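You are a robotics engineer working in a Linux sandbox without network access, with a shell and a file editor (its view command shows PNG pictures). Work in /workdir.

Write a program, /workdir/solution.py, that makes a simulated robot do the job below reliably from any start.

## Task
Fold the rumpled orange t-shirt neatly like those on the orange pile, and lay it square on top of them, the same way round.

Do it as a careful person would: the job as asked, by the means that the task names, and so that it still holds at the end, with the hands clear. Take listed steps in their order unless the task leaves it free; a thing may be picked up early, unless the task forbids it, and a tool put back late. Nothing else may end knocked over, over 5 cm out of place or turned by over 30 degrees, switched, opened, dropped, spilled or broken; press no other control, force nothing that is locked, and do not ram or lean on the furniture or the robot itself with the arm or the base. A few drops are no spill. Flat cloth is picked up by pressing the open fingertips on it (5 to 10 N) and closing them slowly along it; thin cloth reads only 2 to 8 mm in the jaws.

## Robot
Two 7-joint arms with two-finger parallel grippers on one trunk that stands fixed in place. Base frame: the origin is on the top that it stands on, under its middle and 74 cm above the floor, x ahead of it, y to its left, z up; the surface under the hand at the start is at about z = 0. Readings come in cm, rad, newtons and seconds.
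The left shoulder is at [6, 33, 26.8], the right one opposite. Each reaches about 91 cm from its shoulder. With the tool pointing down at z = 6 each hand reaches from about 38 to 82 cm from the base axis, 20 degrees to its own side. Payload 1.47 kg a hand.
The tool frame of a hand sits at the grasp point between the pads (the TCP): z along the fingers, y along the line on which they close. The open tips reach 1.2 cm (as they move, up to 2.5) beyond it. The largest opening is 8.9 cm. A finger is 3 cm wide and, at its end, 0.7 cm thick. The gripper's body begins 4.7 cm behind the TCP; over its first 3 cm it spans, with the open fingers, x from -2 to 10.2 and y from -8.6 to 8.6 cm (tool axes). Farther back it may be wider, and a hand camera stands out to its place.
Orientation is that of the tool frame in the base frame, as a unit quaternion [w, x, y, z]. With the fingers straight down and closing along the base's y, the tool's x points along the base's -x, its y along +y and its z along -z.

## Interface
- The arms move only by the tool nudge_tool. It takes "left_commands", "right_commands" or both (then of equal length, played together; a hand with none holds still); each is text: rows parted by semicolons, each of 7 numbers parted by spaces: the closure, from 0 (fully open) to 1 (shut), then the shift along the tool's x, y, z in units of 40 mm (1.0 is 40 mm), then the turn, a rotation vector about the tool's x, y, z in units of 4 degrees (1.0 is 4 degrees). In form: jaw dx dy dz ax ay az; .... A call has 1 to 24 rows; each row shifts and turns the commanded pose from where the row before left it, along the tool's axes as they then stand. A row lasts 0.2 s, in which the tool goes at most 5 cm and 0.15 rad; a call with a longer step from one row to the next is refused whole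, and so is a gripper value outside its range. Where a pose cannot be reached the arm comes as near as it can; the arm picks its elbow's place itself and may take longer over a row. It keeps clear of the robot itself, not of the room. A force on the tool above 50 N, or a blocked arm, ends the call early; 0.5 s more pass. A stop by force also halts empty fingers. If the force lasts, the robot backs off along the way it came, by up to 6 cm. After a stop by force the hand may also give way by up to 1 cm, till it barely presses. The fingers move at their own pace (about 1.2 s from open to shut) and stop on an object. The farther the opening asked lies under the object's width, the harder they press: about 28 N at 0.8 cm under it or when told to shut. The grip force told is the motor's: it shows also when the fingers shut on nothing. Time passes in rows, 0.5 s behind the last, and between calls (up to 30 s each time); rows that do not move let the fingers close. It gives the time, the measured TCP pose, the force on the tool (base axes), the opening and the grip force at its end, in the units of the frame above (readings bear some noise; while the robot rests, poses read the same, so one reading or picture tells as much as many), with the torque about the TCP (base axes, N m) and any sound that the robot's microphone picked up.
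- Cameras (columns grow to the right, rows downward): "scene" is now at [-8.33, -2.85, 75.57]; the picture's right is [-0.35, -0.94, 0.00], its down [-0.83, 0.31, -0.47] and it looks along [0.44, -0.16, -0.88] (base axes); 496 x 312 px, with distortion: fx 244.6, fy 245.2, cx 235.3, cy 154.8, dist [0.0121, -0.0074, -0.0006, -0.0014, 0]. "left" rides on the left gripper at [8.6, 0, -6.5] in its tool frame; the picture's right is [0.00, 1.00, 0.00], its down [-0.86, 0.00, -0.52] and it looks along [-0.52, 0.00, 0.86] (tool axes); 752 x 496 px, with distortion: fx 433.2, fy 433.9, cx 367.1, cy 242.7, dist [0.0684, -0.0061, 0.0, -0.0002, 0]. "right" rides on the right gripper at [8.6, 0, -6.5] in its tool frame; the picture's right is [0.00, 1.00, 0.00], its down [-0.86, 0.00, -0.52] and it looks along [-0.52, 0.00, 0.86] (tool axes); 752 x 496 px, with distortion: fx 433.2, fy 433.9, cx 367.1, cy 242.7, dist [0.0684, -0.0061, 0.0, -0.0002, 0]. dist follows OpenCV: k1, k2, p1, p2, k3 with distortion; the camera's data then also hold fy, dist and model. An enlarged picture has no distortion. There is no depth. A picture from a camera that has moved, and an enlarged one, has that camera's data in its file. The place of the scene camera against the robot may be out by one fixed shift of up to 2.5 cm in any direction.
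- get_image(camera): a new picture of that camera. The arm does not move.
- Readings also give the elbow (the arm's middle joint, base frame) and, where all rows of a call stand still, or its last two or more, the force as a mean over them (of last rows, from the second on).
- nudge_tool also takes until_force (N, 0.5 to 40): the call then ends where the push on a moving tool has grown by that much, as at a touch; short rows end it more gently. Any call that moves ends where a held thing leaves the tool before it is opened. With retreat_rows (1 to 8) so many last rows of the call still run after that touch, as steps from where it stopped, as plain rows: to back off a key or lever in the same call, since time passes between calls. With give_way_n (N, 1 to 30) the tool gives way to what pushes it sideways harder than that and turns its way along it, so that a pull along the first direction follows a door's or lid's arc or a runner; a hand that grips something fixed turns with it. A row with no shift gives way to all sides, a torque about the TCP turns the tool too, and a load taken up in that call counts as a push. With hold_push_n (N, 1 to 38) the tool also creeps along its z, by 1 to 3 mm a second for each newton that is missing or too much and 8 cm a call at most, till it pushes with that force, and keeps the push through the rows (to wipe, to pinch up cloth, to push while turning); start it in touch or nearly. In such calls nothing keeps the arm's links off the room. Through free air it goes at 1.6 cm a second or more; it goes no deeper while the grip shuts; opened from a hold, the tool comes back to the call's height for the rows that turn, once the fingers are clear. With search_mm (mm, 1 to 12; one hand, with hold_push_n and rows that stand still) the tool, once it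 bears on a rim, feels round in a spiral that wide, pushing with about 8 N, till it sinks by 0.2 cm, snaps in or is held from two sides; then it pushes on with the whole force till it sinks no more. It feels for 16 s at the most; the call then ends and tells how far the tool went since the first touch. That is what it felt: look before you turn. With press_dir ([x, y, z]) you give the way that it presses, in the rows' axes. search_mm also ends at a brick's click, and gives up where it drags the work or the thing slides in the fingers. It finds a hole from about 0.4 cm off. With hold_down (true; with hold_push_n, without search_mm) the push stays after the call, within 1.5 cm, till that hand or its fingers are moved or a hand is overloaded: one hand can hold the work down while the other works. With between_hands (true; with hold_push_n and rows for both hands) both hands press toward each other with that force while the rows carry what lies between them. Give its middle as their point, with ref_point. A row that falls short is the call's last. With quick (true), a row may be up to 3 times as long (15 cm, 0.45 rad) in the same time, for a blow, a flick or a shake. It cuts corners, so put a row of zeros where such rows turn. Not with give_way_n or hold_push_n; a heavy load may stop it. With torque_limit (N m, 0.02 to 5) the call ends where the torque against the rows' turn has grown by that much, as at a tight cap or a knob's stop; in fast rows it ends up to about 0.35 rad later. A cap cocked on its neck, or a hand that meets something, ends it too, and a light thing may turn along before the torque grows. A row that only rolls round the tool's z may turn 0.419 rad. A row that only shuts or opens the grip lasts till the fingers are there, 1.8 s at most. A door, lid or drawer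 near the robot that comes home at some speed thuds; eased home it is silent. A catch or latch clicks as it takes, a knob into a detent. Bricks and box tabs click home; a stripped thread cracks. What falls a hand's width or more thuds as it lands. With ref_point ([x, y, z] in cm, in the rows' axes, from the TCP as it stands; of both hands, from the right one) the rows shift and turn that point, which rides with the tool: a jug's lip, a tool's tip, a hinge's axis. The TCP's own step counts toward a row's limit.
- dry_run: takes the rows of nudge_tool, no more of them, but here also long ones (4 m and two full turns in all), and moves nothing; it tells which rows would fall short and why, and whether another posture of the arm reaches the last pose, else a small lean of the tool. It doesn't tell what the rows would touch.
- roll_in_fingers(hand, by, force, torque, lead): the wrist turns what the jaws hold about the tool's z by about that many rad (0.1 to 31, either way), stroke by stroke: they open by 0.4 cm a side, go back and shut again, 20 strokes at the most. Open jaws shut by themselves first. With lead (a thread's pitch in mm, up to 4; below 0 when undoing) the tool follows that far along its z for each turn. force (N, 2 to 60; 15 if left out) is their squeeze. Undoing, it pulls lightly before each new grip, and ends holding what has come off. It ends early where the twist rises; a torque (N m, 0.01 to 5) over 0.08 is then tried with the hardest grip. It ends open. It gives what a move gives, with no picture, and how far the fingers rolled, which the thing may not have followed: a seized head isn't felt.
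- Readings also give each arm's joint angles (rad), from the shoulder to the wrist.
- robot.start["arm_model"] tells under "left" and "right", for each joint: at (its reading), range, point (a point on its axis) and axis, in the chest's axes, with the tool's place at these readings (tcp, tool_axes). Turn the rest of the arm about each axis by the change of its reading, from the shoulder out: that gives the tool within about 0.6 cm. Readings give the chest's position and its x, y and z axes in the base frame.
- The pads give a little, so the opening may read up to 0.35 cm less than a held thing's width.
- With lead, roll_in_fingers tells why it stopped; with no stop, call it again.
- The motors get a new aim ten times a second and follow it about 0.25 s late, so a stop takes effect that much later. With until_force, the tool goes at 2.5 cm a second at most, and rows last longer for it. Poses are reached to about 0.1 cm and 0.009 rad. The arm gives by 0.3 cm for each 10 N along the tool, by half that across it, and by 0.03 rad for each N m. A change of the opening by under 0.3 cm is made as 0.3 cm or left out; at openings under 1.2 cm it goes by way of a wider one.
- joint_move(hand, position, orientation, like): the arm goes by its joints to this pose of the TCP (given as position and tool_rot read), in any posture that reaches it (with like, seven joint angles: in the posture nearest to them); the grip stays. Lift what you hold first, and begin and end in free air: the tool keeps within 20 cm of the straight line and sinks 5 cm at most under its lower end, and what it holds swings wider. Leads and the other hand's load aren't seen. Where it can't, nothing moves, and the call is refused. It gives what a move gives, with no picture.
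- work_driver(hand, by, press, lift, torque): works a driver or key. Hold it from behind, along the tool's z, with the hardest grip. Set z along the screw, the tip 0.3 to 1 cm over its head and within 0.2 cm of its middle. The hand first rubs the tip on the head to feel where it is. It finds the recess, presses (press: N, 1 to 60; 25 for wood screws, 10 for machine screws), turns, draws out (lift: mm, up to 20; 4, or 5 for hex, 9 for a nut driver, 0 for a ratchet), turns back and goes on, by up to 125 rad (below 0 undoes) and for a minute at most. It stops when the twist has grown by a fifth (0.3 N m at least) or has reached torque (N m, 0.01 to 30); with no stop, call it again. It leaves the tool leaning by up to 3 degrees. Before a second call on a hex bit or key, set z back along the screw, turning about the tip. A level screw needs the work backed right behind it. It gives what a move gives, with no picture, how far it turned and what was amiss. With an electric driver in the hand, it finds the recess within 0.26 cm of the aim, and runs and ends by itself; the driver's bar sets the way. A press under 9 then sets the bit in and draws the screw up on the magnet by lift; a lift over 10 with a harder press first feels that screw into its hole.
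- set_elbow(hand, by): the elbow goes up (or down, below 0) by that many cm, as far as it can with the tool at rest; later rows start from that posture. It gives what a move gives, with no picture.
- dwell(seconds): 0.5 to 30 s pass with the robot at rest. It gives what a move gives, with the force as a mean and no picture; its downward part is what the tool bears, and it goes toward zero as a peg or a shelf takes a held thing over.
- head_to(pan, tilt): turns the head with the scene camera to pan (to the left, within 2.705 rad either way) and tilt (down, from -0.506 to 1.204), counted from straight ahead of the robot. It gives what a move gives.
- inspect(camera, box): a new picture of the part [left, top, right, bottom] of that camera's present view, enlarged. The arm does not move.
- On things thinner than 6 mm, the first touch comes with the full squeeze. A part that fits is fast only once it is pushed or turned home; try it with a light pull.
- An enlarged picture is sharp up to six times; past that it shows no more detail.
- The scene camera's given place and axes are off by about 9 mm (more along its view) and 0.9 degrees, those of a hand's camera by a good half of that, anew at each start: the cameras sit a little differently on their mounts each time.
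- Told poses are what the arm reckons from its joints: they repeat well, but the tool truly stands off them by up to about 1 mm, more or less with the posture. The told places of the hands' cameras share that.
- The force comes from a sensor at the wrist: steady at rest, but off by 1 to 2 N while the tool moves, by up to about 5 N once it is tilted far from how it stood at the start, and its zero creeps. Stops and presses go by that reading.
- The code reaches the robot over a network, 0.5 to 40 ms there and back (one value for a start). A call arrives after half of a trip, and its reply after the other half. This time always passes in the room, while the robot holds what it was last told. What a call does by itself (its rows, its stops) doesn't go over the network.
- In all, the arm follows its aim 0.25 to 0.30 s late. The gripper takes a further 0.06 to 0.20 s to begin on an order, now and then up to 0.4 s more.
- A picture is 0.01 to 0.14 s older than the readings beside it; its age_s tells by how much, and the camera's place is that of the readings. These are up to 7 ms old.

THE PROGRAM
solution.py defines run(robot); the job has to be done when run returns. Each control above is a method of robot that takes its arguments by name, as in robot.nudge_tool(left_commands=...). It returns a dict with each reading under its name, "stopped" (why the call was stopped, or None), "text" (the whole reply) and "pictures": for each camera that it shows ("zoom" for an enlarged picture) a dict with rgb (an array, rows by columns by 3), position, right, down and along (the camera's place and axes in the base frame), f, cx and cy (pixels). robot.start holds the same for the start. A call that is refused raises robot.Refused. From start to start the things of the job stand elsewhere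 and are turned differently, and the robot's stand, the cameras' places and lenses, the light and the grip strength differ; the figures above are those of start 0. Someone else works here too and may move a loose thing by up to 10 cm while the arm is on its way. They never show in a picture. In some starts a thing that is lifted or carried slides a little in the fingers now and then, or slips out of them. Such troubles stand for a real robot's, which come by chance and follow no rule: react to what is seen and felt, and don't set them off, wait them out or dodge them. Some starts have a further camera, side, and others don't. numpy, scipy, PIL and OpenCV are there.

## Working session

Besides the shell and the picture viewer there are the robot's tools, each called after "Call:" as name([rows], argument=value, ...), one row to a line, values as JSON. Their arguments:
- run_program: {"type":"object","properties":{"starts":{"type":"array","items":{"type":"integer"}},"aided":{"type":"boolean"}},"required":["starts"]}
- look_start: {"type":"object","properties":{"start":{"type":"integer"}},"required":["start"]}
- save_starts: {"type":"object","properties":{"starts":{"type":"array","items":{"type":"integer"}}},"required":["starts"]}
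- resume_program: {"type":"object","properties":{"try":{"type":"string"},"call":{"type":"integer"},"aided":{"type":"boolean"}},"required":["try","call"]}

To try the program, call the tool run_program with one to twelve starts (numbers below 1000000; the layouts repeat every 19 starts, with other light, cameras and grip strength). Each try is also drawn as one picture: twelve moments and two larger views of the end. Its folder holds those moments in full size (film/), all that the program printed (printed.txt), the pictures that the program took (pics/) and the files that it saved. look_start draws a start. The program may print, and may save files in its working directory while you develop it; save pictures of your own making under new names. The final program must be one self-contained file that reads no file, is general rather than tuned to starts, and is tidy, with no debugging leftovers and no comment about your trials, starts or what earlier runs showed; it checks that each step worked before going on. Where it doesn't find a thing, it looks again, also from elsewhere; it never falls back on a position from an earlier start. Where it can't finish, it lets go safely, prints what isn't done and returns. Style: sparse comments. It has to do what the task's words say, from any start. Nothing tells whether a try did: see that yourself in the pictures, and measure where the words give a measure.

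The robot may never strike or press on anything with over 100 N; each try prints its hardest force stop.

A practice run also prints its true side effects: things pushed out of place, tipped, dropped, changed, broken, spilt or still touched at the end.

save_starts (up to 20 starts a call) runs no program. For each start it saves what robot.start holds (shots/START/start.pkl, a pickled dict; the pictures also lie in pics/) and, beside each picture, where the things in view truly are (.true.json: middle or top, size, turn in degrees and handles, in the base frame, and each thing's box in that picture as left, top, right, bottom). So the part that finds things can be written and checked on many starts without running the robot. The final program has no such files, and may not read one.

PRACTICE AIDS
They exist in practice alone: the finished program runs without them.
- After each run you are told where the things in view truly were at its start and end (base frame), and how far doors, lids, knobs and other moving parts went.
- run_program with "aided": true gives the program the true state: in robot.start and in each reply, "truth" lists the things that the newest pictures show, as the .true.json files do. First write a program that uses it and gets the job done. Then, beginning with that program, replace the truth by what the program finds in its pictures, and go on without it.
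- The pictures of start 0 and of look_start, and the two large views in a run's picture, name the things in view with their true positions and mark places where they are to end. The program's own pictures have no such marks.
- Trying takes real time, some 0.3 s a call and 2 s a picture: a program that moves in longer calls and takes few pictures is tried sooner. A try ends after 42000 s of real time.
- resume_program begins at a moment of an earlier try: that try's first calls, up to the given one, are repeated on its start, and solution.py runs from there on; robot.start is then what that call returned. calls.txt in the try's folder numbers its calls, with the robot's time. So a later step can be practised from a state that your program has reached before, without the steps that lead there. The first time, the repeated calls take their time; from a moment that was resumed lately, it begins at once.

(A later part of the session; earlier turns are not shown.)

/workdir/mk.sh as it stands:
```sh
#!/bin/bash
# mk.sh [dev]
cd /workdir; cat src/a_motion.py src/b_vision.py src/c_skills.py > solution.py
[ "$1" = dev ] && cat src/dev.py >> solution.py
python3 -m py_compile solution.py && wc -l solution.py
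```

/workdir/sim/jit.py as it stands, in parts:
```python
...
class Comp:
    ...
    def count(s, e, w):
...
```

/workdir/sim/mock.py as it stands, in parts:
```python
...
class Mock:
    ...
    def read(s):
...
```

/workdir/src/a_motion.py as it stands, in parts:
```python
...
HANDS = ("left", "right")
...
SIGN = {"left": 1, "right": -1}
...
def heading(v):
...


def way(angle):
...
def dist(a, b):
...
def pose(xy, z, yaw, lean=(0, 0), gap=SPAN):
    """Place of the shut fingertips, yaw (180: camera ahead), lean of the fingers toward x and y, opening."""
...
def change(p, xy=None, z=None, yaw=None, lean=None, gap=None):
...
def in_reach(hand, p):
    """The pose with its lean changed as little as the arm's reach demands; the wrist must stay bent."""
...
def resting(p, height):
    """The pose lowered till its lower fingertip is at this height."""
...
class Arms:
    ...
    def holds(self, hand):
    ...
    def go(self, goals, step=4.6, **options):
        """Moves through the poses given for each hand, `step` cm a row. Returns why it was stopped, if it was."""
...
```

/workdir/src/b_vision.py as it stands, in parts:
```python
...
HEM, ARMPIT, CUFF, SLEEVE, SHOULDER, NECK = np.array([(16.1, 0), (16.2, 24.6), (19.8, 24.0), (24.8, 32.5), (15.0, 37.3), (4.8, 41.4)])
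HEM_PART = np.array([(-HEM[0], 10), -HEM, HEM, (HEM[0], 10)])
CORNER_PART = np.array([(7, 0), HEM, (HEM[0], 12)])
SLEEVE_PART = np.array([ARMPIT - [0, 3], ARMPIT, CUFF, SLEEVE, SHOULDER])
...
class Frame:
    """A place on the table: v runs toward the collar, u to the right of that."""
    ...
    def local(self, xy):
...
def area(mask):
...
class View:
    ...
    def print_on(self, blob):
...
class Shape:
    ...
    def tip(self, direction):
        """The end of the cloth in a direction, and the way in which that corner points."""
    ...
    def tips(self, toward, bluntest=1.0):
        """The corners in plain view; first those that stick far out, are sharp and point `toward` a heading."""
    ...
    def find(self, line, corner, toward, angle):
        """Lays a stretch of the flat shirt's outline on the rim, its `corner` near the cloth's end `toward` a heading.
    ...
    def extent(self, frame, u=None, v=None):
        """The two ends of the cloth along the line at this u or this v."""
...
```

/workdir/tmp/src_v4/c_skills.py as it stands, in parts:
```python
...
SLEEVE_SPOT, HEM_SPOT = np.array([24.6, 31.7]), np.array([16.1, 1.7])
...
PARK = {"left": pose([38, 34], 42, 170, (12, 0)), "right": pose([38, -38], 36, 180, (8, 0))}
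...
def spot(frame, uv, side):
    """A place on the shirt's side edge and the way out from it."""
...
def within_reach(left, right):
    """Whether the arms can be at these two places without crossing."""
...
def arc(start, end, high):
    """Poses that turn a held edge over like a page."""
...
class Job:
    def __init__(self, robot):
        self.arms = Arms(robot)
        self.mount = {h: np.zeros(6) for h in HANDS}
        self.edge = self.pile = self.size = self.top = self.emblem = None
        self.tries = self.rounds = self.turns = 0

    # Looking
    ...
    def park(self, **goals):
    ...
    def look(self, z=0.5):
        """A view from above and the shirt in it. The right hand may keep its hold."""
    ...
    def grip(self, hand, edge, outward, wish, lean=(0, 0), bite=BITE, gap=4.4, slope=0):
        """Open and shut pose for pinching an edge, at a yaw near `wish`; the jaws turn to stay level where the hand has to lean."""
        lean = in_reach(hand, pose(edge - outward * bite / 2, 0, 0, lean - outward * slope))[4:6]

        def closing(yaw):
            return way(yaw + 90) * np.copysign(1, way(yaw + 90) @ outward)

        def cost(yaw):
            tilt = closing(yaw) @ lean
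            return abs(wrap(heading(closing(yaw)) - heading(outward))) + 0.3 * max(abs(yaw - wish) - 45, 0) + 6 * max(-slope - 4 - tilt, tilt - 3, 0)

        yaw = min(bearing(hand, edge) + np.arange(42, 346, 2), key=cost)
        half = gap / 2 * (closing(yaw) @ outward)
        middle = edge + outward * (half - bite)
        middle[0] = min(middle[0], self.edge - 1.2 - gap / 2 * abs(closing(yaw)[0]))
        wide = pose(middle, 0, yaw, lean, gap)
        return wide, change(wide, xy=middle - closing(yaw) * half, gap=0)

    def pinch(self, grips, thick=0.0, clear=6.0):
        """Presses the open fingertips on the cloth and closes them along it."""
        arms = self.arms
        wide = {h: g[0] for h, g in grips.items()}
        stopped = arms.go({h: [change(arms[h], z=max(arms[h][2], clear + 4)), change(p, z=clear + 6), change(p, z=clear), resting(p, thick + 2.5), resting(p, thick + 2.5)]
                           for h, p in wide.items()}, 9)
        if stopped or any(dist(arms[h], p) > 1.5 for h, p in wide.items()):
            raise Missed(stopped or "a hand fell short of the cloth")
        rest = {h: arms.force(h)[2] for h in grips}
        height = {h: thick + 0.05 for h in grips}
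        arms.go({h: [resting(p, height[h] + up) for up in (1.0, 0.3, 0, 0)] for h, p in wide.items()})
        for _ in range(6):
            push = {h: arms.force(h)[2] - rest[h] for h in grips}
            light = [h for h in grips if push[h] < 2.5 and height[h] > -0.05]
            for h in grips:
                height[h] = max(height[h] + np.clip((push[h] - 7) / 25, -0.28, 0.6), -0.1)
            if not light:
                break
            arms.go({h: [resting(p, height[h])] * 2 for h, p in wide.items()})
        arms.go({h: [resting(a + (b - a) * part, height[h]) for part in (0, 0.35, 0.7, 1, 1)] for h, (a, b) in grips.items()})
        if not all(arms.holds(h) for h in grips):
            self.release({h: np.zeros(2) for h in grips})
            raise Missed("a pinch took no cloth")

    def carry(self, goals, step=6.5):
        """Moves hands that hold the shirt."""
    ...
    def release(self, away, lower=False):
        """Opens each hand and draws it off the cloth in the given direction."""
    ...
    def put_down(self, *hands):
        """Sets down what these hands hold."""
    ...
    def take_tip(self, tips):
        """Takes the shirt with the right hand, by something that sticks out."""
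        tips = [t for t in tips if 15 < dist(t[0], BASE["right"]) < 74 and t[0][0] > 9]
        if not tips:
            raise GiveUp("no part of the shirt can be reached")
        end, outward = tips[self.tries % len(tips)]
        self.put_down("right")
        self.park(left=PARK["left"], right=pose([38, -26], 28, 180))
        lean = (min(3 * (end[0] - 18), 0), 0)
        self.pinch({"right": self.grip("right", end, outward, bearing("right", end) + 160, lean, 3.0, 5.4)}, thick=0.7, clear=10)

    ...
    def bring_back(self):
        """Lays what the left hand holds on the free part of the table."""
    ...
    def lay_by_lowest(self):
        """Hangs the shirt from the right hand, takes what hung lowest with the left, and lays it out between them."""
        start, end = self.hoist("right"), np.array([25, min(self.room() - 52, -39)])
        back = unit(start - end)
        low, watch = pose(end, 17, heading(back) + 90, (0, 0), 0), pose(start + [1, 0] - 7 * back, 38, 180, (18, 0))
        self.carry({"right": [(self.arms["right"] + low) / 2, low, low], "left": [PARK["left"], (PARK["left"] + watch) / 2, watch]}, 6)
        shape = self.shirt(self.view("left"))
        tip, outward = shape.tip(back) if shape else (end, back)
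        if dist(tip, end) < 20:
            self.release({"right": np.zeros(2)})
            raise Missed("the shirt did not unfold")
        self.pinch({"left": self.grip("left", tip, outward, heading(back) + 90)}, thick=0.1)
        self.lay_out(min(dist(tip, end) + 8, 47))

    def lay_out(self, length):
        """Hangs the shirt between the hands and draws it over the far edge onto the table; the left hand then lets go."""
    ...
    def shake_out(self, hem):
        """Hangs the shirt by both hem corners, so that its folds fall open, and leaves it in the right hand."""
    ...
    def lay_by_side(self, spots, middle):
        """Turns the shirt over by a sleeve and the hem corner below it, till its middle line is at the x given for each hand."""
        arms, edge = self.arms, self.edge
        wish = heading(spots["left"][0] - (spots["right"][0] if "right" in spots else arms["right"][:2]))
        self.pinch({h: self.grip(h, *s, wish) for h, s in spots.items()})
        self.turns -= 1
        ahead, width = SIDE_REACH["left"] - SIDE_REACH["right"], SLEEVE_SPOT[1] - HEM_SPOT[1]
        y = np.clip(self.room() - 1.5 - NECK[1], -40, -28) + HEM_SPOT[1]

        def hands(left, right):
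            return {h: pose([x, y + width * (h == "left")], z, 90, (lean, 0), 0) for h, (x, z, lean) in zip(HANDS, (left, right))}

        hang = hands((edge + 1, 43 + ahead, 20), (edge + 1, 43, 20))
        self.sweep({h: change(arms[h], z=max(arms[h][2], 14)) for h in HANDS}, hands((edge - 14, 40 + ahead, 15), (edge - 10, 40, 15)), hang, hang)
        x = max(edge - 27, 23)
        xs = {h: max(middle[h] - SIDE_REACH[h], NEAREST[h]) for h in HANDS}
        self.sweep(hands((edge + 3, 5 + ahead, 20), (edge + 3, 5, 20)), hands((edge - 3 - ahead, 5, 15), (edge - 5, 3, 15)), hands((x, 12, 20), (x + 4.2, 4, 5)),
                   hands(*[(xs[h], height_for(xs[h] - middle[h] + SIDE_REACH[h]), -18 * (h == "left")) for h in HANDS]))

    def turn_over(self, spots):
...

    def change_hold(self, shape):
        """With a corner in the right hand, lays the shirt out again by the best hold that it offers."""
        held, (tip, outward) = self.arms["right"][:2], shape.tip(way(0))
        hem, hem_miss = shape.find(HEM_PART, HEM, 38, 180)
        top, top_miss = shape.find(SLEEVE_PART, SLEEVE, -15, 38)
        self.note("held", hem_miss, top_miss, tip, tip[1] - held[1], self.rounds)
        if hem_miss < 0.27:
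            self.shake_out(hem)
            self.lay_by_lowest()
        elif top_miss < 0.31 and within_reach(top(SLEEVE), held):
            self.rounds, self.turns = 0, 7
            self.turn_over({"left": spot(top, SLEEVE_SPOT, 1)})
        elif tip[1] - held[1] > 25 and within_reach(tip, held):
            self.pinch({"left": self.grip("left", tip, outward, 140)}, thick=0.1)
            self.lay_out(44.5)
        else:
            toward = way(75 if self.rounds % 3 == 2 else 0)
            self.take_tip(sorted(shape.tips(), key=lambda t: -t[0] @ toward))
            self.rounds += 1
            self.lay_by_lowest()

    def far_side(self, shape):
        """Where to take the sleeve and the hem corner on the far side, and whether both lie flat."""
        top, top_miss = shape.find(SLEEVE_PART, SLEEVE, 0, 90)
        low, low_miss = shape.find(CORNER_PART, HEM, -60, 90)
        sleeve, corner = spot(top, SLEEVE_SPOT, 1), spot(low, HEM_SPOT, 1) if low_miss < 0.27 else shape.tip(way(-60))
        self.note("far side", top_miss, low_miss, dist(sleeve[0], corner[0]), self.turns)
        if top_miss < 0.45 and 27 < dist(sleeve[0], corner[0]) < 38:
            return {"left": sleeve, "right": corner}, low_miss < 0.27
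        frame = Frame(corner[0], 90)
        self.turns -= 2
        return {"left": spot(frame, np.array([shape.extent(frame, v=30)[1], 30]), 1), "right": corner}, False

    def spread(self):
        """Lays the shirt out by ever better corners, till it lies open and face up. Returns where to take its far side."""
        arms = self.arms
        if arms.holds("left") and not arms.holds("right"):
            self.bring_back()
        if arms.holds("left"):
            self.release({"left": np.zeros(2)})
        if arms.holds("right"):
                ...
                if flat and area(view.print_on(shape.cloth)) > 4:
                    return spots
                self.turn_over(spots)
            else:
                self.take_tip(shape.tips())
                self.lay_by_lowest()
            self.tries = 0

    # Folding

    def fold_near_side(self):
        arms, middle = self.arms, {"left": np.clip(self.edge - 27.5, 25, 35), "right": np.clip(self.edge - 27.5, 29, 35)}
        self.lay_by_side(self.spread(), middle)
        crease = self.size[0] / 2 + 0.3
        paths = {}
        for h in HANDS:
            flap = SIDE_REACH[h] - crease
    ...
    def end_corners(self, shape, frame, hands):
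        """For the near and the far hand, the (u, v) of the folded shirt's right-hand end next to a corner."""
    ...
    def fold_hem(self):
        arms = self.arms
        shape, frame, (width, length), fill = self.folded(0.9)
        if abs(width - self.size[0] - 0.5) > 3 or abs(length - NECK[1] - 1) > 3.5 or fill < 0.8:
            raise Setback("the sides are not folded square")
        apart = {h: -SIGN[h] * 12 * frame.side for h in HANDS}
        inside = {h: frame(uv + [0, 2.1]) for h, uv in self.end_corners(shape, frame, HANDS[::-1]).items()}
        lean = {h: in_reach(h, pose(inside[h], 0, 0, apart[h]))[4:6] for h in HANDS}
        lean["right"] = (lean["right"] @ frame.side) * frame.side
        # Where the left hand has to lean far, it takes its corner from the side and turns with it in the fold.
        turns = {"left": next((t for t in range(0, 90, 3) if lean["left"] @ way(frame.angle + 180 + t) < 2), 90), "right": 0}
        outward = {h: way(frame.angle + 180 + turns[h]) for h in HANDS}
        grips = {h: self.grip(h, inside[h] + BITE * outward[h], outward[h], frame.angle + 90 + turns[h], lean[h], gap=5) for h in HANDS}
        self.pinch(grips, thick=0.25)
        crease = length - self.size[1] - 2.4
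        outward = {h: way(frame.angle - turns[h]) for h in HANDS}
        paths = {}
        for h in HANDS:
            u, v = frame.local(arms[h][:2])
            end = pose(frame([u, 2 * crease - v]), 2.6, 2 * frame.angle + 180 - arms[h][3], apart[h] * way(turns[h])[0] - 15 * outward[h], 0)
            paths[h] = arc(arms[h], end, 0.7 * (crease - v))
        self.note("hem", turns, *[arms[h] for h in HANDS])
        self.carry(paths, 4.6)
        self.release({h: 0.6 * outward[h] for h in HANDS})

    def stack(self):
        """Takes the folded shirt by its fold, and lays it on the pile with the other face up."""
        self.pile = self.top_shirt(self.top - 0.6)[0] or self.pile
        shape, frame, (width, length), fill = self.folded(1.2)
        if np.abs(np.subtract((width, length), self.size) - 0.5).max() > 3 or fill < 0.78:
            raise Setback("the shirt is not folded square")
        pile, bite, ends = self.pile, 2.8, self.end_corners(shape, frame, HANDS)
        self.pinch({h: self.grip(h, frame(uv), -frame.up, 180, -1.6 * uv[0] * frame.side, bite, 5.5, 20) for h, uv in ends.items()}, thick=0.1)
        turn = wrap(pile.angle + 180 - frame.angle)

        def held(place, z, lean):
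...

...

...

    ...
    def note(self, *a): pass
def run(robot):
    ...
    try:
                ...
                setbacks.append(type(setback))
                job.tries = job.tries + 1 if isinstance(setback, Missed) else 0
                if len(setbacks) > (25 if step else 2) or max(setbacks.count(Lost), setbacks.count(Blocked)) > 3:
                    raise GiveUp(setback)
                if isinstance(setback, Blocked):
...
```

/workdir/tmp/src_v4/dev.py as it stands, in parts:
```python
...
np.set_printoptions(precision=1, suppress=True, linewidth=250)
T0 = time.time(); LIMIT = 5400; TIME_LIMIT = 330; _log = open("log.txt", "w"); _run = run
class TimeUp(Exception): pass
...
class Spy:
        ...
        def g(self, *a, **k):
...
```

View /workdir/tmp/m.png

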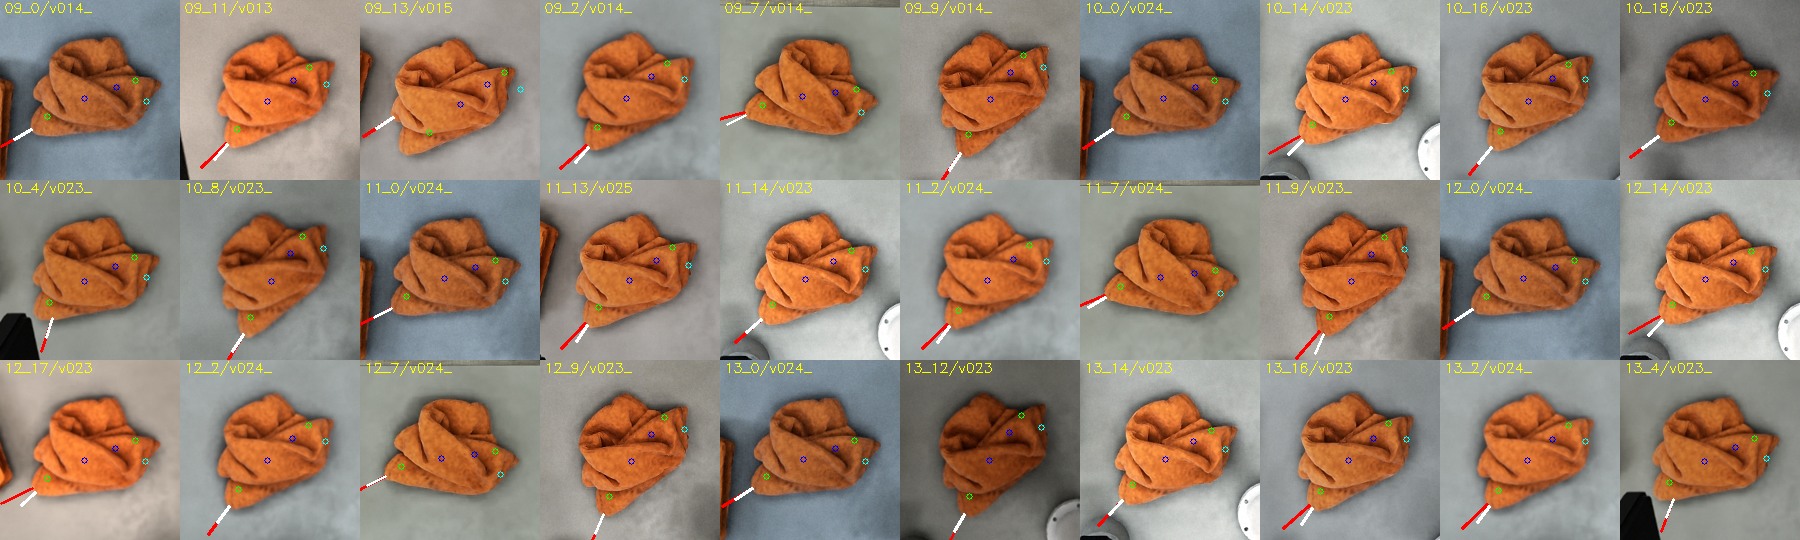

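```bash
cd /workdir; python3 - <<'E'
p='src/c_skills.py'; s=open(p).read()
def sub(a,b,n=1):
    global s
    assert s.count(a)==n,(a,s.count(a)); s=s.replace(a,b)
sub("        self.tries = self.rounds = self.turns = 0\n","        self.tries = self.turns = 0\n        self.toward, self.relaid = 90, False\n")
# grip: lean follows reach separately for the open and the shut pose
sub('''        lean = in_reach(hand, pose(edge - outward * bite / 2, 0, 0, lean - outward * slope))[4:6]
''','''        lean = lean - outward * slope
        needed = in_reach(hand, pose(edge - outward * bite / 2, 0, 0, lean))[4:6]
''')
sub("tilt = closing(yaw) @ lean","tilt = closing(yaw) @ needed")
sub('''        return wide, change(wide, xy=middle - closing(yaw) * half, gap=0)
''','''        return in_reach(hand, wide), in_reach(hand, change(wide, xy=middle - closing(yaw) * half, gap=0))
''')
sub('''    def pinch(self, grips, thick=0.0, clear=6.0):
        """Presses the open fingertips on the cloth and closes them along it."""
        arms = self.arms
        wide = {h: g[0] for h, g in grips.items()}
        stopped = arms.go({h: [change(arms[h], z=max(arms[h][2], clear + 4)), change(p, z=clear + 6), change(p, z=clear), resting(p, thick + 2.5), resting(p, thick + 2.5)]
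                           for h, p in wide.items()}, 9)
''','''    def pinch(self, grips, thick=0.0, clear=6.0, via=None):
        """Presses the open fingertips on the cloth and closes them along it. They come from above, or `via` other poses."""
        arms = self.arms
        wide = {h: g[0] for h, g in grips.items()}
        via = via or {h: [change(arms[h], z=max(arms[h][2], clear + 4)), change(p, z=clear + 6), change(p, z=clear)] for h, p in wide.items()}
        stopped = arms.go({h: via[h] + [resting(p, thick + 2.5)] * 2 for h, p in wide.items()}, 9)
''')
sub('''        self.put_down("right")
        self.park(left=PARK["left"], right=pose([38, -26], 28, 180))
''','''        self.park(right=pose([38, -26], 28, 180), left=PARK["left"])
''')
sub('''        self.lay_out(min(dist(tip, end) + 8, 47))
''','''        self.lay_out(min(dist(tip, end) + 8, 47))
        self.relaid = False
''')
sub('''        self.turns -= 1
        ahead, width''','''        ahead, width''')
a=s.index("    def change_hold"); b=s.index("    # Folding")
s=s[:a]+'''    def change_hold(self, shape):
        """With a corner in the right hand, lays the shirt out again by a better hold, or lets go to look for one."""
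        held = self.arms["right"][:2]
        hem, hem_miss = shape.find(HEM_PART, HEM, 38, 180)
        top, top_miss = shape.find(SLEEVE_PART, SLEEVE, -15, 38)
        opposite = [(tip, outward) for tip, outward in shape.tips(45, 0.35)
                    if all(tip - held > [8, 15]) and 15 < heading(outward) < 100 and within_reach(tip, held)]
        self.note("held", hem_miss, top_miss, opposite and opposite[0][0], self.toward, self.relaid)
        if hem_miss < 0.27:
            self.shake_out(hem)
            self.lay_by_lowest()
        elif top_miss < 0.31 and within_reach(top(SLEEVE), held):
            self.turns, self.toward = 6, -45
            self.turn_over({"left": spot(top, SLEEVE_SPOT, 1)})
        elif opposite and not self.relaid:
            self.relaid = True
            self.pinch({"left": self.grip("left", *opposite[0], 140)}, thick=0.1)
            self.lay_out(44.5)
        else:
            self.turns, self.toward = 0, 0 if self.toward else 90
            self.put_down("right")

    def far_side(self, shape):
        """Where to take the sleeve and the hem corner on the far side, and whether both lie flat."""
        top, top_miss = shape.find(SLEEVE_PART, SLEEVE, 0, 90)
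        low, low_miss = shape.find(CORNER_PART, HEM, -60, 90)
        sleeve, corner = spot(top, SLEEVE_SPOT, 1), spot(low, HEM_SPOT, 1) if low_miss < 0.27 else shape.tip(way(-60))
        self.note("far side", top_miss, low_miss, dist(sleeve[0], corner[0]), self.turns)
        if top_miss < 0.45 and 27 < dist(sleeve[0], corner[0]) < 38:
            return {"left": sleeve, "right": corner}, low_miss < 0.27
        frame = Frame(corner[0], 90)
        return {"left": spot(frame, np.array([shape.extent(frame, v=30)[1], 30]), 1), "right": corner}, False

    def spread(self):
        """Lays the shirt out by ever better corners, till it lies open and face up. Returns where to take its far side."""
        arms = self.arms
        if arms.holds("left") and not arms.holds("right"):
            self.bring_back()
        if arms.holds("left"):
            self.release({"left": np.zeros(2)})
        if arms.holds("right"):
            self.lay_by_lowest()
        while True:
            view, shape = self.look()
            if arms.holds("right"):
                self.change_hold(shape)
            elif self.turns > 0 and np.ptp(shape.points[:, 1]) > 38:
                spots, flat = self.far_side(shape)
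                self.note("print", area(view.print_on(shape.cloth)))
                if flat and area(view.print_on(shape.cloth)) > 4:
                    return spots
                self.turns -= 0.4 if flat else 1
                if flat or self.turns > 0:
                    self.turns = max(self.turns, 0.1)
                    self.turn_over(spots)
            else:
                self.take_tip(shape.tips(self.toward))
                self.lay_by_lowest()
            self.tries = 0

'''+s[b:]
a=s.index("        apart = {h: -SIGN[h] * 12"); b=s.index("    def stack(self)")
s=s[:a]+'''        corners, lean = self.end_corners(shape, frame, HANDS), {"left": 4, "right": -20}
        grips = {h: self.grip(h, frame(uv), -frame.up, 180, lean[h] * frame.side) for h, uv in corners.items()}
        left, right = (grips[h][0] for h in HANDS)
        # The left hand has to pass low, under the right arm.
        via = {"left": [change(left, xy=left[:2] + off * frame.up, z=z, lean=left[4:6] * [1, 0] - off / 2.5 * frame.up) for off, z in ((26, 15), (15, 9), (7, 6))],
               "right": [change(right, z=z) for z in (9, 6, 6)]}
        try:
            self.pinch(grips, thick=0.25, via=via)
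        except Missed:
            arms.go({h: via[h][::-1] for h in HANDS})
            raise
        crease = length - self.size[1] - 0.7
        sides = shape.extent(frame, v=2 * crease - 7) + [2.3, -2.3]
        paths = {}
        for h, tilt in zip(HANDS, (8, -14)):
            u, v = frame.local(arms[h][:2])
            end = change(arms[h], xy=frame([np.clip(u, *sides), 2 * crease - v]), z=2.6, lean=tilt * frame.side - 15 * frame.up)
            paths[h] = arc(arms[h], end, 0.7 * (crease - v))
        self.note("hem", *[arms[h] for h in HANDS], sides, list(corners.values()))
        self.carry(paths, 4.6)
        self.release({h: 0.6 * frame.up for h in HANDS})

'''+s[b:]
sub('''                job.tries = job.tries + 1 if isinstance(setback, Missed) else 0
''','''                job.tries = job.tries + 1 if isinstance(setback, Missed) else 0
                job.turns -= 1 if job.tries else 2
''')
open(p,'w').write(s)
E
./mk.sh; cat sim/flat.sh
```

```text
1022 solution.py
#!/bin/bash
# flat.sh start x y : mock run from a flat shirt
export SUB=$'self.rounds = self.turns = 0=>self.rounds = 0\n        self.turns = 7'
cd /workdir/sim; timeout ${T:-75} python3 go.py $1 "flat=(($2,$3),${5:-90},1)" > ../tmp/o$1.txt 2>&1; cut -c1-190 ../tmp/o$1.txt | head -${4:-36}
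```

```bash
cd /workdir; python3 - <<'E'
p='src/c_skills.py'; s=open(p).read()
a='''                self.turns -= 0.4 if flat else 1
                if flat or self.turns > 0:
                    self.turns = max(self.turns, 0.1)
                    self.turn_over(spots)
'''
assert a in s
s=s.replace(a,'''                self.turns -= not flat
                if self.turns > 0:
                    self.turn_over(spots)
''')
open(p,'w').write(s)
E
cat > sim/flat.sh <<'E'
#!/bin/bash
# flat.sh start x y : mock run from a flat shirt
export SUB=$'self.tries = self.turns = 0=>self.tries = 0\n        self.turns = 7'
cd /workdir/sim; timeout ${T:-75} python3 go.py $1 "flat=(($2,$3),${5:-90},1)" > ../tmp/o$1.txt 2>&1; cut -c1-190 ../tmp/o$1.txt | head -${4:-36}
E
(T=200 sim/flat.sh 0 34 -36 40 0 > tmp/a.txt &  cd sim; timeout 200 python3 go.py 4 > ../tmp/b.txt 2>&1; wait); cat tmp/a.txt; echo; cut -c1-170 tmp/b.txt | head -40
```

```text
  t=6 SETBACK the pile is not in view
  t=10 SETBACK the pile is not in view
  t=14 SETBACK the pile is not in view
The shirt is not folded and not on the pile: the pile is not in view.
RESULT 0 {'ok': False, 'edges': [-2.2, -43.7, 24.1, -19.4], 'size': [49.2, 43.1], 'neck': [10.5, -13.1], 'over': 0, 'fill': 0.68, 'top': -5.8} t=18 awake=0 real=1

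t=25 pinch - (-11,36 w0.46) x10417
t=25 take_tip - (-11,36 w0.46) x10417
t=36 pinch (13,1 w0.34) (-11,36 w0.46) x6328
t=45 lay_out - (-11,36 w0.46) x3769
  t=47 held 1.04 1.04 [ 37.8 -13.6] 90 False
t=53 pinch (24,32 w0.22) (-11,36 w0.46) x4069
t=63 lay_out - (-11,36 w0.46) x3399
  t=64 held 0.73 0.51 [38.2 -9. ] 90 True
t=78 pinch - (-14,1 w0.34) x6098
t=78 take_tip - (-14,1 w0.34) x6098
t=89 pinch (21,33 w0.48) (-14,1 w0.34) x5801
t=98 lay_out - (-14,1 w0.34) x3236
  t=100 held 0.93 0.61 [] 0 False
t=114 pinch - (-22,32 w0.34) x5606
t=114 take_tip - (-22,32 w0.34) x5606
t=126 pinch (15,1 w0.34) (-22,32 w0.34) x4372
t=135 lay_out - (-22,32 w0.34) x1922
  t=137 held 0.93 0.85 [41.  -4.4] 90 False
t=142 pinch (23,31 w0.34) (-22,32 w0.34) x2103
t=151 lay_out - (-22,32 w0.34) x3134
  t=153 held 0.35 0.51 [37.4  3. ] 90 True
t=166 pinch - (-14,1 w0.34) x3528
t=166 take_tip - (-14,1 w0.34) x3528
```

```bash
cd /workdir; (T=200 sim/flat.sh 0 34 -41 40 0 > tmp/a.txt &  T=200 sim/flat.sh 2 34 -39 40 0 > tmp/b.txt; wait); cat tmp/a.txt; echo; cat tmp/b.txt
```

```text
  t=17 far side 0.29 0.09 31.08 7
  t=17 print 45.72
t=23 pinch (20,32 w0.34) (15,2 w0.34) x0
t=29 lay_by_side (20,32 w0.34) (15,2 w0.34) x0
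t=33 fold_near_side - - x0
  t=36 near fold [ 28.2 -37.3] 94.65 0.11 [-6.9 -4.4] [39.7 40.2] 0.0
t=36 fold_far_side FAIL - - x0
  t=36 SETBACK the first side is not folded square
  t=37 far side 0.33 0.12 30.74 5
  t=37 print 0.0
t=42 pinch (-24,31 w0.34) (-14,1 w0.34) x8
t=49 lay_by_side (-24,31 w0.34) (-14,1 w0.34) x57
  t=53 far side 0.35 0.12 30.99 5
  t=53 print 44.52
t=58 pinch (24,31 w0.34) (15,2 w0.34) x1375
t=65 lay_by_side (24,31 w0.34) (15,2 w0.34) x304
t=69 fold_near_side - - x1481
  t=71 near fold [ 28.7 -38.9] 86.79 0.09 [-8.1 -9. ] [39.9 38.6] 6.88
t=77 pinch (-23,31 w0.34) (-15,2 w0.34) x2587
t=82 fold_far_side - - x2622
  t=84 folded [ 34.  -19.6] 90.0 [20.8 41.2] 0.91
   ! t=86.3 ARMS near         0.5 19 7 [ 18. -29.  29.   5.] [  8. -33.  34.   6.]
   ! t=86.3 POST       left -1.1 [ 1.3  1.1  0.1  0.8 -0.2  1.1  1.4] [ 25. -35.   7.] [14.  5. 34.]
   ! t=89.4 ARMS near         0.3 19 3 [ 18. -29.  26.   5.] [  6. -33.  27.   7.]
   ! t=89.4 POST       left -1.4 [ 1.3  1.2  0.1  0.8 -0.2  1.1  1.4] [ 25. -38.   3.] [14.  5. 33.]
t=91 pinch (10,1 w0.71) (-12,1 w0.60) x3270
  t=91 hem [ 25.4 -36.2   0.1 179.2   4.2  -0.9   0. ] [ 42.3 -38.1   0.4 180.7 -19.9  -0.    0. ] [-8.  8.] [[-8.6  1.8]
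 [ 8.3 -0.1]]
t=95 fold_hem - - x7821
  t=98 print [-0. -0.] 0.0 0.89
  t=100 folded [ 33.8 -10.9] 88.94 [22.4 22.4] 0.88
   ! t=101.7 ARMS near         0.3 21 7 [ 17. -31.  31.   5.] [  7. -33.  34.   6.]
   ! t=105.0 ARMS near         -0.9 19 5 [ 14. -23.  27.   5.] [  4. -26.  27.   6.]
t=106 pinch (11,17 spread w1.08) (-11,18 spread w1.15) x8165
t=114 stack - - x5375
  t=116 print [ 0.2 -0.4] 0.0 0.34
  t=119 print [ 0.2 -0.4] 0.0 0.53
  t=119 SETBACK the shirt's front does not show on the pile
t=132 pinch FAIL - - x7994
  t=132 SETBACK a pinch took no cloth

  t=17 far side 0.29 0.09 31.03 7
  t=17 print 45.44
t=23 pinch (24,31 w0.34) (15,2 w0.34) x0
t=30 lay_by_side (24,31 w0.34) (15,2 w0.34) x26
t=34 fold_near_side - - x22
  t=36 near fold [ 32.6 -36.9] 86.45 0.1 [-8.9 -8.9] [39.9 40.2] 0.0
t=42 pinch (-23,32 w0.34) (-15,2 w0.34) x96
t=46 fold_far_side - - x101
  t=48 folded [ 35.2 -17.3] 86.7 [19.9 40.1] 0.92
   ! t=50.2 POST       left -0.5 [ 1.3  1.1  0.1  0.8 -0.2  1.1  1.3] [ 26. -33.   7.] [14.  6. 35.]
   ! t=53.3 POST       left -0.9 [ 1.3  1.2  0.1  0.8 -0.2  1.1  1.3] [ 26. -37.   3.] [14.  5. 34.]
t=55 pinch (10,1 w0.65) (-10,1 w0.63) x105
  t=55 hem [ 26.1 -34.5   0.2 176.    4.   -0.1   0. ] [ 42.2 -35.4   0.4 176.7 -20.    1.2   0. ] [-7.   7.5] [[-8.   0.1]
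 [ 8.1  0.1]]
t=59 fold_hem - - x6517
  t=61 print [0.  0.1] 0.0 0.89
  t=63 folded [36.3 -9.3] 85.24 [21.4 25. ] 0.88
t=70 pinch (10,16 spread w1.29) (-10,16 spread w1.02) x7116
t=77 stack - - x4224
  t=79 print [0. 0.] 0.0 0.44
  t=82 print [0. 0.] 0.0 0.63
  t=82 on pile [3.4 2.9] (array([25.6, 26. ]), np.float64(0.7820132089436709))
  t=82 SETBACK the shirt does not lie square on the pile
t=95 pinch FAIL - - x8211
  t=95 SETBACK a pinch took no cloth
t=104 pinch - (-12,13 spread w0.25) x8428
t=104 take_tip - (-12,13 spread w0.25) x8428
t=116 pinch (23,31 w0.34) (-12,13 spread w0.25) x4233
t=126 lay_out - (-12,13 spread w0.25) x5092
  t=127 held 0.43 0.8 [] 90 False
   ! t=128.1 PRESS right 52
t=140 pinch - (22,32 w0.34) x11074
t=140 take_tip - (22,32 w0.34) x11074
t=152 pinch (-15,1 w0.34) (22,32 w0.34) x5881
t=161 lay_out - (22,32 w0.34) x3881
  t=163 held 0.83 0.86 [40.  -3.6] 0 False
t=169 pinch (-24,32 w0.34) (22,32 w0.34) x3895
```

```bash
cd /workdir; sed -i 's/LIMIT = 5400; TIME_LIMIT = 330/LIMIT = 6300; TIME_LIMIT = 330/' src/dev.py; ./mk.sh dev; rm -rf tmp/src_v5; cp -r src tmp/src_v5
```

```text
1088 solution.py
```

Call:
run_program(starts=[19,36,3,18,5,33], aided=true)

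```text
start 19: the program ran to its end; ended at 331 s after 175 calls; force stops 0; side effects: none; picture: runs/015_start19/film.png
truly, at the start (base frame, cm): orange t-shirt middle [31.9, -7.7, 2.6], its own corners (two of the hem, then the upper outer ends) [[30.3, -6.7, 0.1], [32.5, -13.0, 0.1], [34.0, -16.9, 0.5], [26.8, 0.8, 0.1]], the middle of its top edge [29.8, -19.0, 0.1], 24% lying open; green plug middle [47.1, -58.7, 0.5], turned 0.0 degrees; blue plug middle [38.6, -60.9, 0.5], turned 0.0 degrees; folded orange t-shirt middle [24.9, 16.7, 5.2], turned 84.0 degrees
truly, at the end (base frame, cm): orange t-shirt middle [32.2, -15.0, 0.5], its own corners (two of the hem, then the upper outer ends) [[45.5, -37.1, 0.4], [25.4, -37.2, 0.8], [35.4, -3.9, 1.5], [52.9, -3.0, 0.2]], the middle of its top edge [28.0, 4.3, 0.2], 76% lying open; folded orange t-shirt middle [25.0, 16.9, 5.2], turned 84.0 degrees; folded orange t-shirt middle [24.7, 17.9, 3.1], turned 85.0 degrees; folded orange t-shirt middle [24.1, 17.6, 1.0], turned 82.0 degrees

start 36: the program ran to its end; ended at 344 s after 175 calls; force stops 0; side effects: none; picture: runs/015_start36/film.png
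truly, at the start (base frame, cm): orange t-shirt middle [34.3, -9.6, 2.6], its own corners (two of the hem, then the upper outer ends) [[32.6, -8.6, 0.1], [35.0, -14.9, 0.1], [36.5, -18.8, 0.5], [29.0, -1.2, 0.1]], the middle of its top edge [32.3, -20.9, 0.1], 24% lying open; green plug middle [52.1, -58.7, 0.5], turned 0.0 degrees; blue plug middle [43.6, -60.9, 0.5], turned 0.0 degrees; folded orange t-shirt middle [35.1, 16.9, 5.2], turned 109.0 degrees; folded orange t-shirt middle [34.2, 16.6, 1.0], turned 107.0 degrees
truly, at the end (base frame, cm): orange t-shirt middle [36.6, 17.3, 7.7], its own corners (two of the hem, then the upper outer ends) [[30.9, 9.0, 6.5], [27.2, 20.8, 6.4], [33.9, 12.0, 8.6], [30.1, 18.6, 7.1]], the middle of its top edge [25.5, 15.3, 6.4], 29% lying open; folded orange t-shirt middle [35.4, 17.0, 5.2], turned 109.0 degrees; folded orange t-shirt middle [34.8, 17.6, 3.1], turned 110.0 degrees; folded orange t-shirt middle [34.5, 16.7, 1.0], turned 108.0 degrees

start 3: the program ran to its end; ended at 322 s after 164 calls; force stops 0; side effects: none; picture: runs/015_start3/film.png
truly, at the start (base frame, cm): orange t-shirt middle [30.1, -12.2, 2.6], its own corners (two of the hem, then the upper outer ends) [[28.5, -11.2, 0.1], [30.7, -17.5, 0.1], [32.2, -21.5, 0.5], [25.0, -3.7, 0.1]], the middle of its top edge [27.9, -23.5, 0.1], 24% lying open; green plug middle [47.1, -63.7, 0.5], turned 0.0 degrees; blue plug middle [38.6, -65.9, 0.5], turned 0.0 degrees; folded orange t-shirt middle [26.8, 16.4, 5.2], turned 92.0 degrees; folded orange t-shirt middle [26.2, 16.9, 3.1], turned 93.0 degrees; folded orange t-shirt middle [25.7, 16.5, 1.0], turned 90.0 degrees
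truly, at the end (base frame, cm): orange t-shirt middle [28.3, 16.7, 7.5], its own corners (two of the hem, then the upper outer ends) [[20.6, 10.1, 7.1], [23.5, 24.7, 7.8], [22.0, 15.3, 7.4], [24.3, 18.2, 6.7]], the middle of its top edge [16.0, 15.7, 6.4], 33% lying open; folded orange t-shirt middle [27.0, 16.5, 5.2], turned 92.0 degrees; folded orange t-shirt middle [26.4, 16.9, 3.1], turned 93.0 degrees; folded orange t-shirt middle [26.0, 16.5, 1.0], turned 91.0 degrees

start 18: the program ran to its end; ended at 341 s after 176 calls; force stops 0; side effects: run shirt is still touched; picture: runs/015_start18/film.png
truly, at the start (base frame, cm): green plug middle [42.1, -58.7, 0.5], turned 0.0 degrees; blue plug middle [33.6, -60.9, 0.5], turned 0.0 degrees; folded orange t-shirt middle [31.3, 24.2, 5.2], turned 122.0 degrees; folded orange t-shirt middle [30.7, 25.0, 3.1], turned 124.0 degrees; folded orange t-shirt middle [30.6, 24.3, 1.0], turned 121.0 degrees
truly, at the end (base frame, cm): orange t-shirt middle [20.9, 18.8, 19.6], its own corners (two of the hem, then the upper outer ends) [[25.7, 13.9, 10.9], [19.2, 25.7, 9.9], [21.2, 16.7, 12.8], [20.6, 19.3, 13.6]], the middle of its top edge [17.9, 20.2, 7.9], 10% lying open; folded orange t-shirt middle [31.3, 24.2, 5.2], turned 122.0 degrees; folded orange t-shirt middle [30.7, 25.0, 3.1], turned 124.0 degrees; folded orange t-shirt middle [30.6, 24.3, 1.0], turned 121.0 degrees

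start 5: the program ran to its end; ended at 236 s after 125 calls; force stops 0; side effects: none; picture: runs/015_start5/film.png
truly, at the start (base frame, cm): orange t-shirt middle [33.4, -6.4, 2.6], its own corners (two of the hem, then the upper outer ends) [[31.5, -6.0, 0.1], [35.7, -11.2, 0.1], [38.3, -14.5, 0.5], [25.9, 0.0, 0.1]], the middle of its top edge [34.9, -17.8, 0.1], 24% lying open; folded orange t-shirt middle [29.8, 32.1, 5.2], turned 87.0 degrees; folded orange t-shirt middle [28.9, 32.6, 1.0], turned 86.0 degrees
truly, at the end (base frame, cm): orange t-shirt middle [31.6, 31.6, 7.5], its own corners (two of the hem, then the upper outer ends) [[22.9, 28.3, 7.2], [25.3, 37.0, 8.1], [26.1, 27.6, 8.0], [27.7, 35.1, 7.8]], the middle of its top edge [20.4, 31.2, 6.4], 28% lying open; folded orange t-shirt middle [29.8, 32.1, 5.2], turned 87.0 degrees; folded orange t-shirt middle [29.5, 33.0, 3.1], turned 88.0 degrees; folded orange t-shirt middle [28.9, 32.6, 1.0], turned 86.0 degrees

start 33: the program ran to its end; ended at 338 s after 268 calls; force stops 0; side effects: run shirt is still touched; picture: runs/015_start33/film.png
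truly, at the start (base frame, cm): orange t-shirt middle [18.7, -12.9, 2.6], its own corners (two of the hem, then the upper outer ends) [[17.0, -12.3, 0.1], [20.5, -18.0, 0.1], [22.7, -21.5, 0.5], [12.0, -5.7, 0.1]], the middle of its top edge [19.0, -24.4, 0.1], 24% lying open; folded orange t-shirt middle [28.4, 18.4, 5.2], turned 89.0 degrees; green plug middle [37.1, -63.7, 0.5], turned 0.0 degrees; folded orange t-shirt middle [27.9, 19.0, 3.1], turned 90.0 degrees; folded orange t-shirt middle [27.5, 18.6, 1.0], turned 88.0 degrees
truly, at the end (base frame, cm): orange t-shirt middle [24.5, -14.8, 3.0], its own corners (two of the hem, then the upper outer ends) [[23.7, -35.4, 17.4], [25.8, -19.1, 0.2], [22.8, 5.5, 10.2], [39.1, -25.2, 0.8]], the middle of its top edge [29.2, -1.6, 0.2], 38% lying open; folded orange t-shirt middle [28.5, 19.0, 5.2], turned 86.0 degrees; folded orange t-shirt middle [28.0, 19.1, 3.1], turned 90.0 degrees; folded orange t-shirt middle [27.5, 18.6, 1.0], turned 88.0 degrees
```

```bash
cd /workdir; for s in 19 36 3 18 5 33; do echo == $s; grep "NOTE\|TIME UP\|Error" runs/015_start$s/log.txt | grep -v "NOTE print [0-9]" | cut -c6-150; cat runs/015_start$s/printed.txt; done; python3 ov.py 015 8 3.5 19:25 36:25 3:25
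```

```text
== 19
held 0.18 0.61 [36.2  0.4] 90 False
held 0.78 0.77 [] 90 False
held 0.71 0.96 [] 0 False
held 0.8 0.54 [] 90 False
held 0.15 0.56 [43.2  1.6] 0 False
held 0.9 0.2 [] 0 False
far side 0.19 0.05 33.34 6
far side 0.18 0.14 32.44 6
near fold [ 29.5 -37.6] 91.3 0.1 [-9.8 -8.8] [42.4 42.5] 0.0
UP
== 36
held 0.19 0.57 [35.8 -1.6] 90 False
held 0.94 0.22 [] 90 False
held 0.68 0.89 [37.4 -2. ] -45 False
held 0.13 0.57 [42.2 -1. ] -45 True
held 0.91 0.21 [] -45 False
far side 0.22 0.08 33.1 6
far side 0.11 0.13 32.28 6
near fold [ 34.4 -39.9] 89.69 0.12 [-9.2 -9. ] [42.5 43.1] 0.0
folded [ 34.6 -18.6] 88.74 [18.7 43.9] 0.93
hem [ 27.2 -38.3   0.5 178.5   5.3  -5.2   0. ] [ 41.8 -38.1   0.7 178.4 -19.8  -0.1   0. ] [-7.3  7. ] [[-7.1  0.2]
print [ 0.  -0.1] 0.0 0.93
folded [34.9 -7.9] 87.4 [19.  22.3] 0.9
UP
== 3
held 0.24 0.58 [32.4  1.4] 90 False
held 0.9 0.23 [] 90 False
held 0.13 0.54 [41.8  3.2] -45 False
held 0.9 0.21 [] -45 False
far side 0.3 0.1 33.57 6
far side 0.2 0.08 32.26 6
near fold [ 30.6 -38.3] 87.31 0.13 [-10.1 -10.8] [42.6 43.2] 0.0
folded [ 34.8 -17.1] 89.29 [20.6 43.7] 0.93
hem [ 26.3 -36.    0.4 179.9   3.9  -0.8   0. ] [ 43.3 -37.    0.7 178.5 -19.9   0.3   0. ] [-7.5  8. ] [[-8.3  0.8]
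print [0.  0.1] 0.0 0.93
folded [34.9 -6.7] 87.9 [20.6 23. ] 0.89
print [-0.1  1.4] 0.0 0.93
on pile [1.8 0.8] (array([21.6, 24. ]), np.float64(0.8858897411135211))
== 18
held 0.15 0.65 [36.4  1.8] 90 False
held 0.92 0.24 [] 90 False
held 0.84 0.57 [] -45 False
held 0.82 0.62 [] 0 False
held 0.76 0.13 [] 90 False
far side 0.28 0.16 31.99 6
far side 0.23 0.17 32.11 6
near fold [ 26.5 -33.1] 95.01 0.1 [-7.7 -7.9] [42.7 42. ] 0.0
folded [ 33.2 -11. ] 96.64 [19.2 43.4] 0.93
hem [ 28.2 -31.3   0.5 186.7   4.1   0.1   0. ] [ 43.4 -29.4   0.7 185.6 -19.8  -2.5   0. ] [-6.8  7.4] [[-7.4  0.2]
print [-0.  -0.1] 0.0 0.92
folded [32.  -0.7] 95.71 [19.4 22.7] 0.89
UP
== 5
held 0.18 0.67 [33.  -1.2] 90 False
held 0.85 0.18 [] 90 False
far side 0.18 0.5 23.79 6
far side 0.5 0.12 2.11 5
far side 0.23 0.11 31.98 4
near fold [ 34.  -28.9] 86.94 0.09 [-9.4 -9.8] [42.7 43. ] 0.0
folded [34.9 -7.6] 88.11 [18.7 43.6] 0.95
hem [ 27.  -26.8   0.5 178.5   4.1  -1.4   0. ] [ 41.8 -27.4   0.7 177.8 -20.    0.5   0. ] [-7.3  7.2] [[-7.3  0.4]
print [-0.   0.1] 0.0 0.92
folded [35.3  3.3] 87.51 [19.  21.5] 0.92
print [-0.8 -0. ] 4.5 0.89
on pile [1.7 0.8] (array([20.4, 22.6]), np.float64(0.8906493504803332))
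== 33
held 0.29 0.63 [] 90 False
held 0.79 0.52 [] 0 False
held 0.15 0.55 [40.8  1.6] 90 False
held 0.66 0.26 [] 90 False
far side 0.25 0.14 33.36 6
near fold [ 27.8 -35. ] 87.82 0.09 [ -9.6 -12.3] [42.3 42.6] 0.0
SETBACK the first side is not folded square
far side 0.55 0.12 33.06 4
far side 0.56 0.09 1.88 3
held 0.17 0.54 [39.2  2. ] -45 False
UP
```

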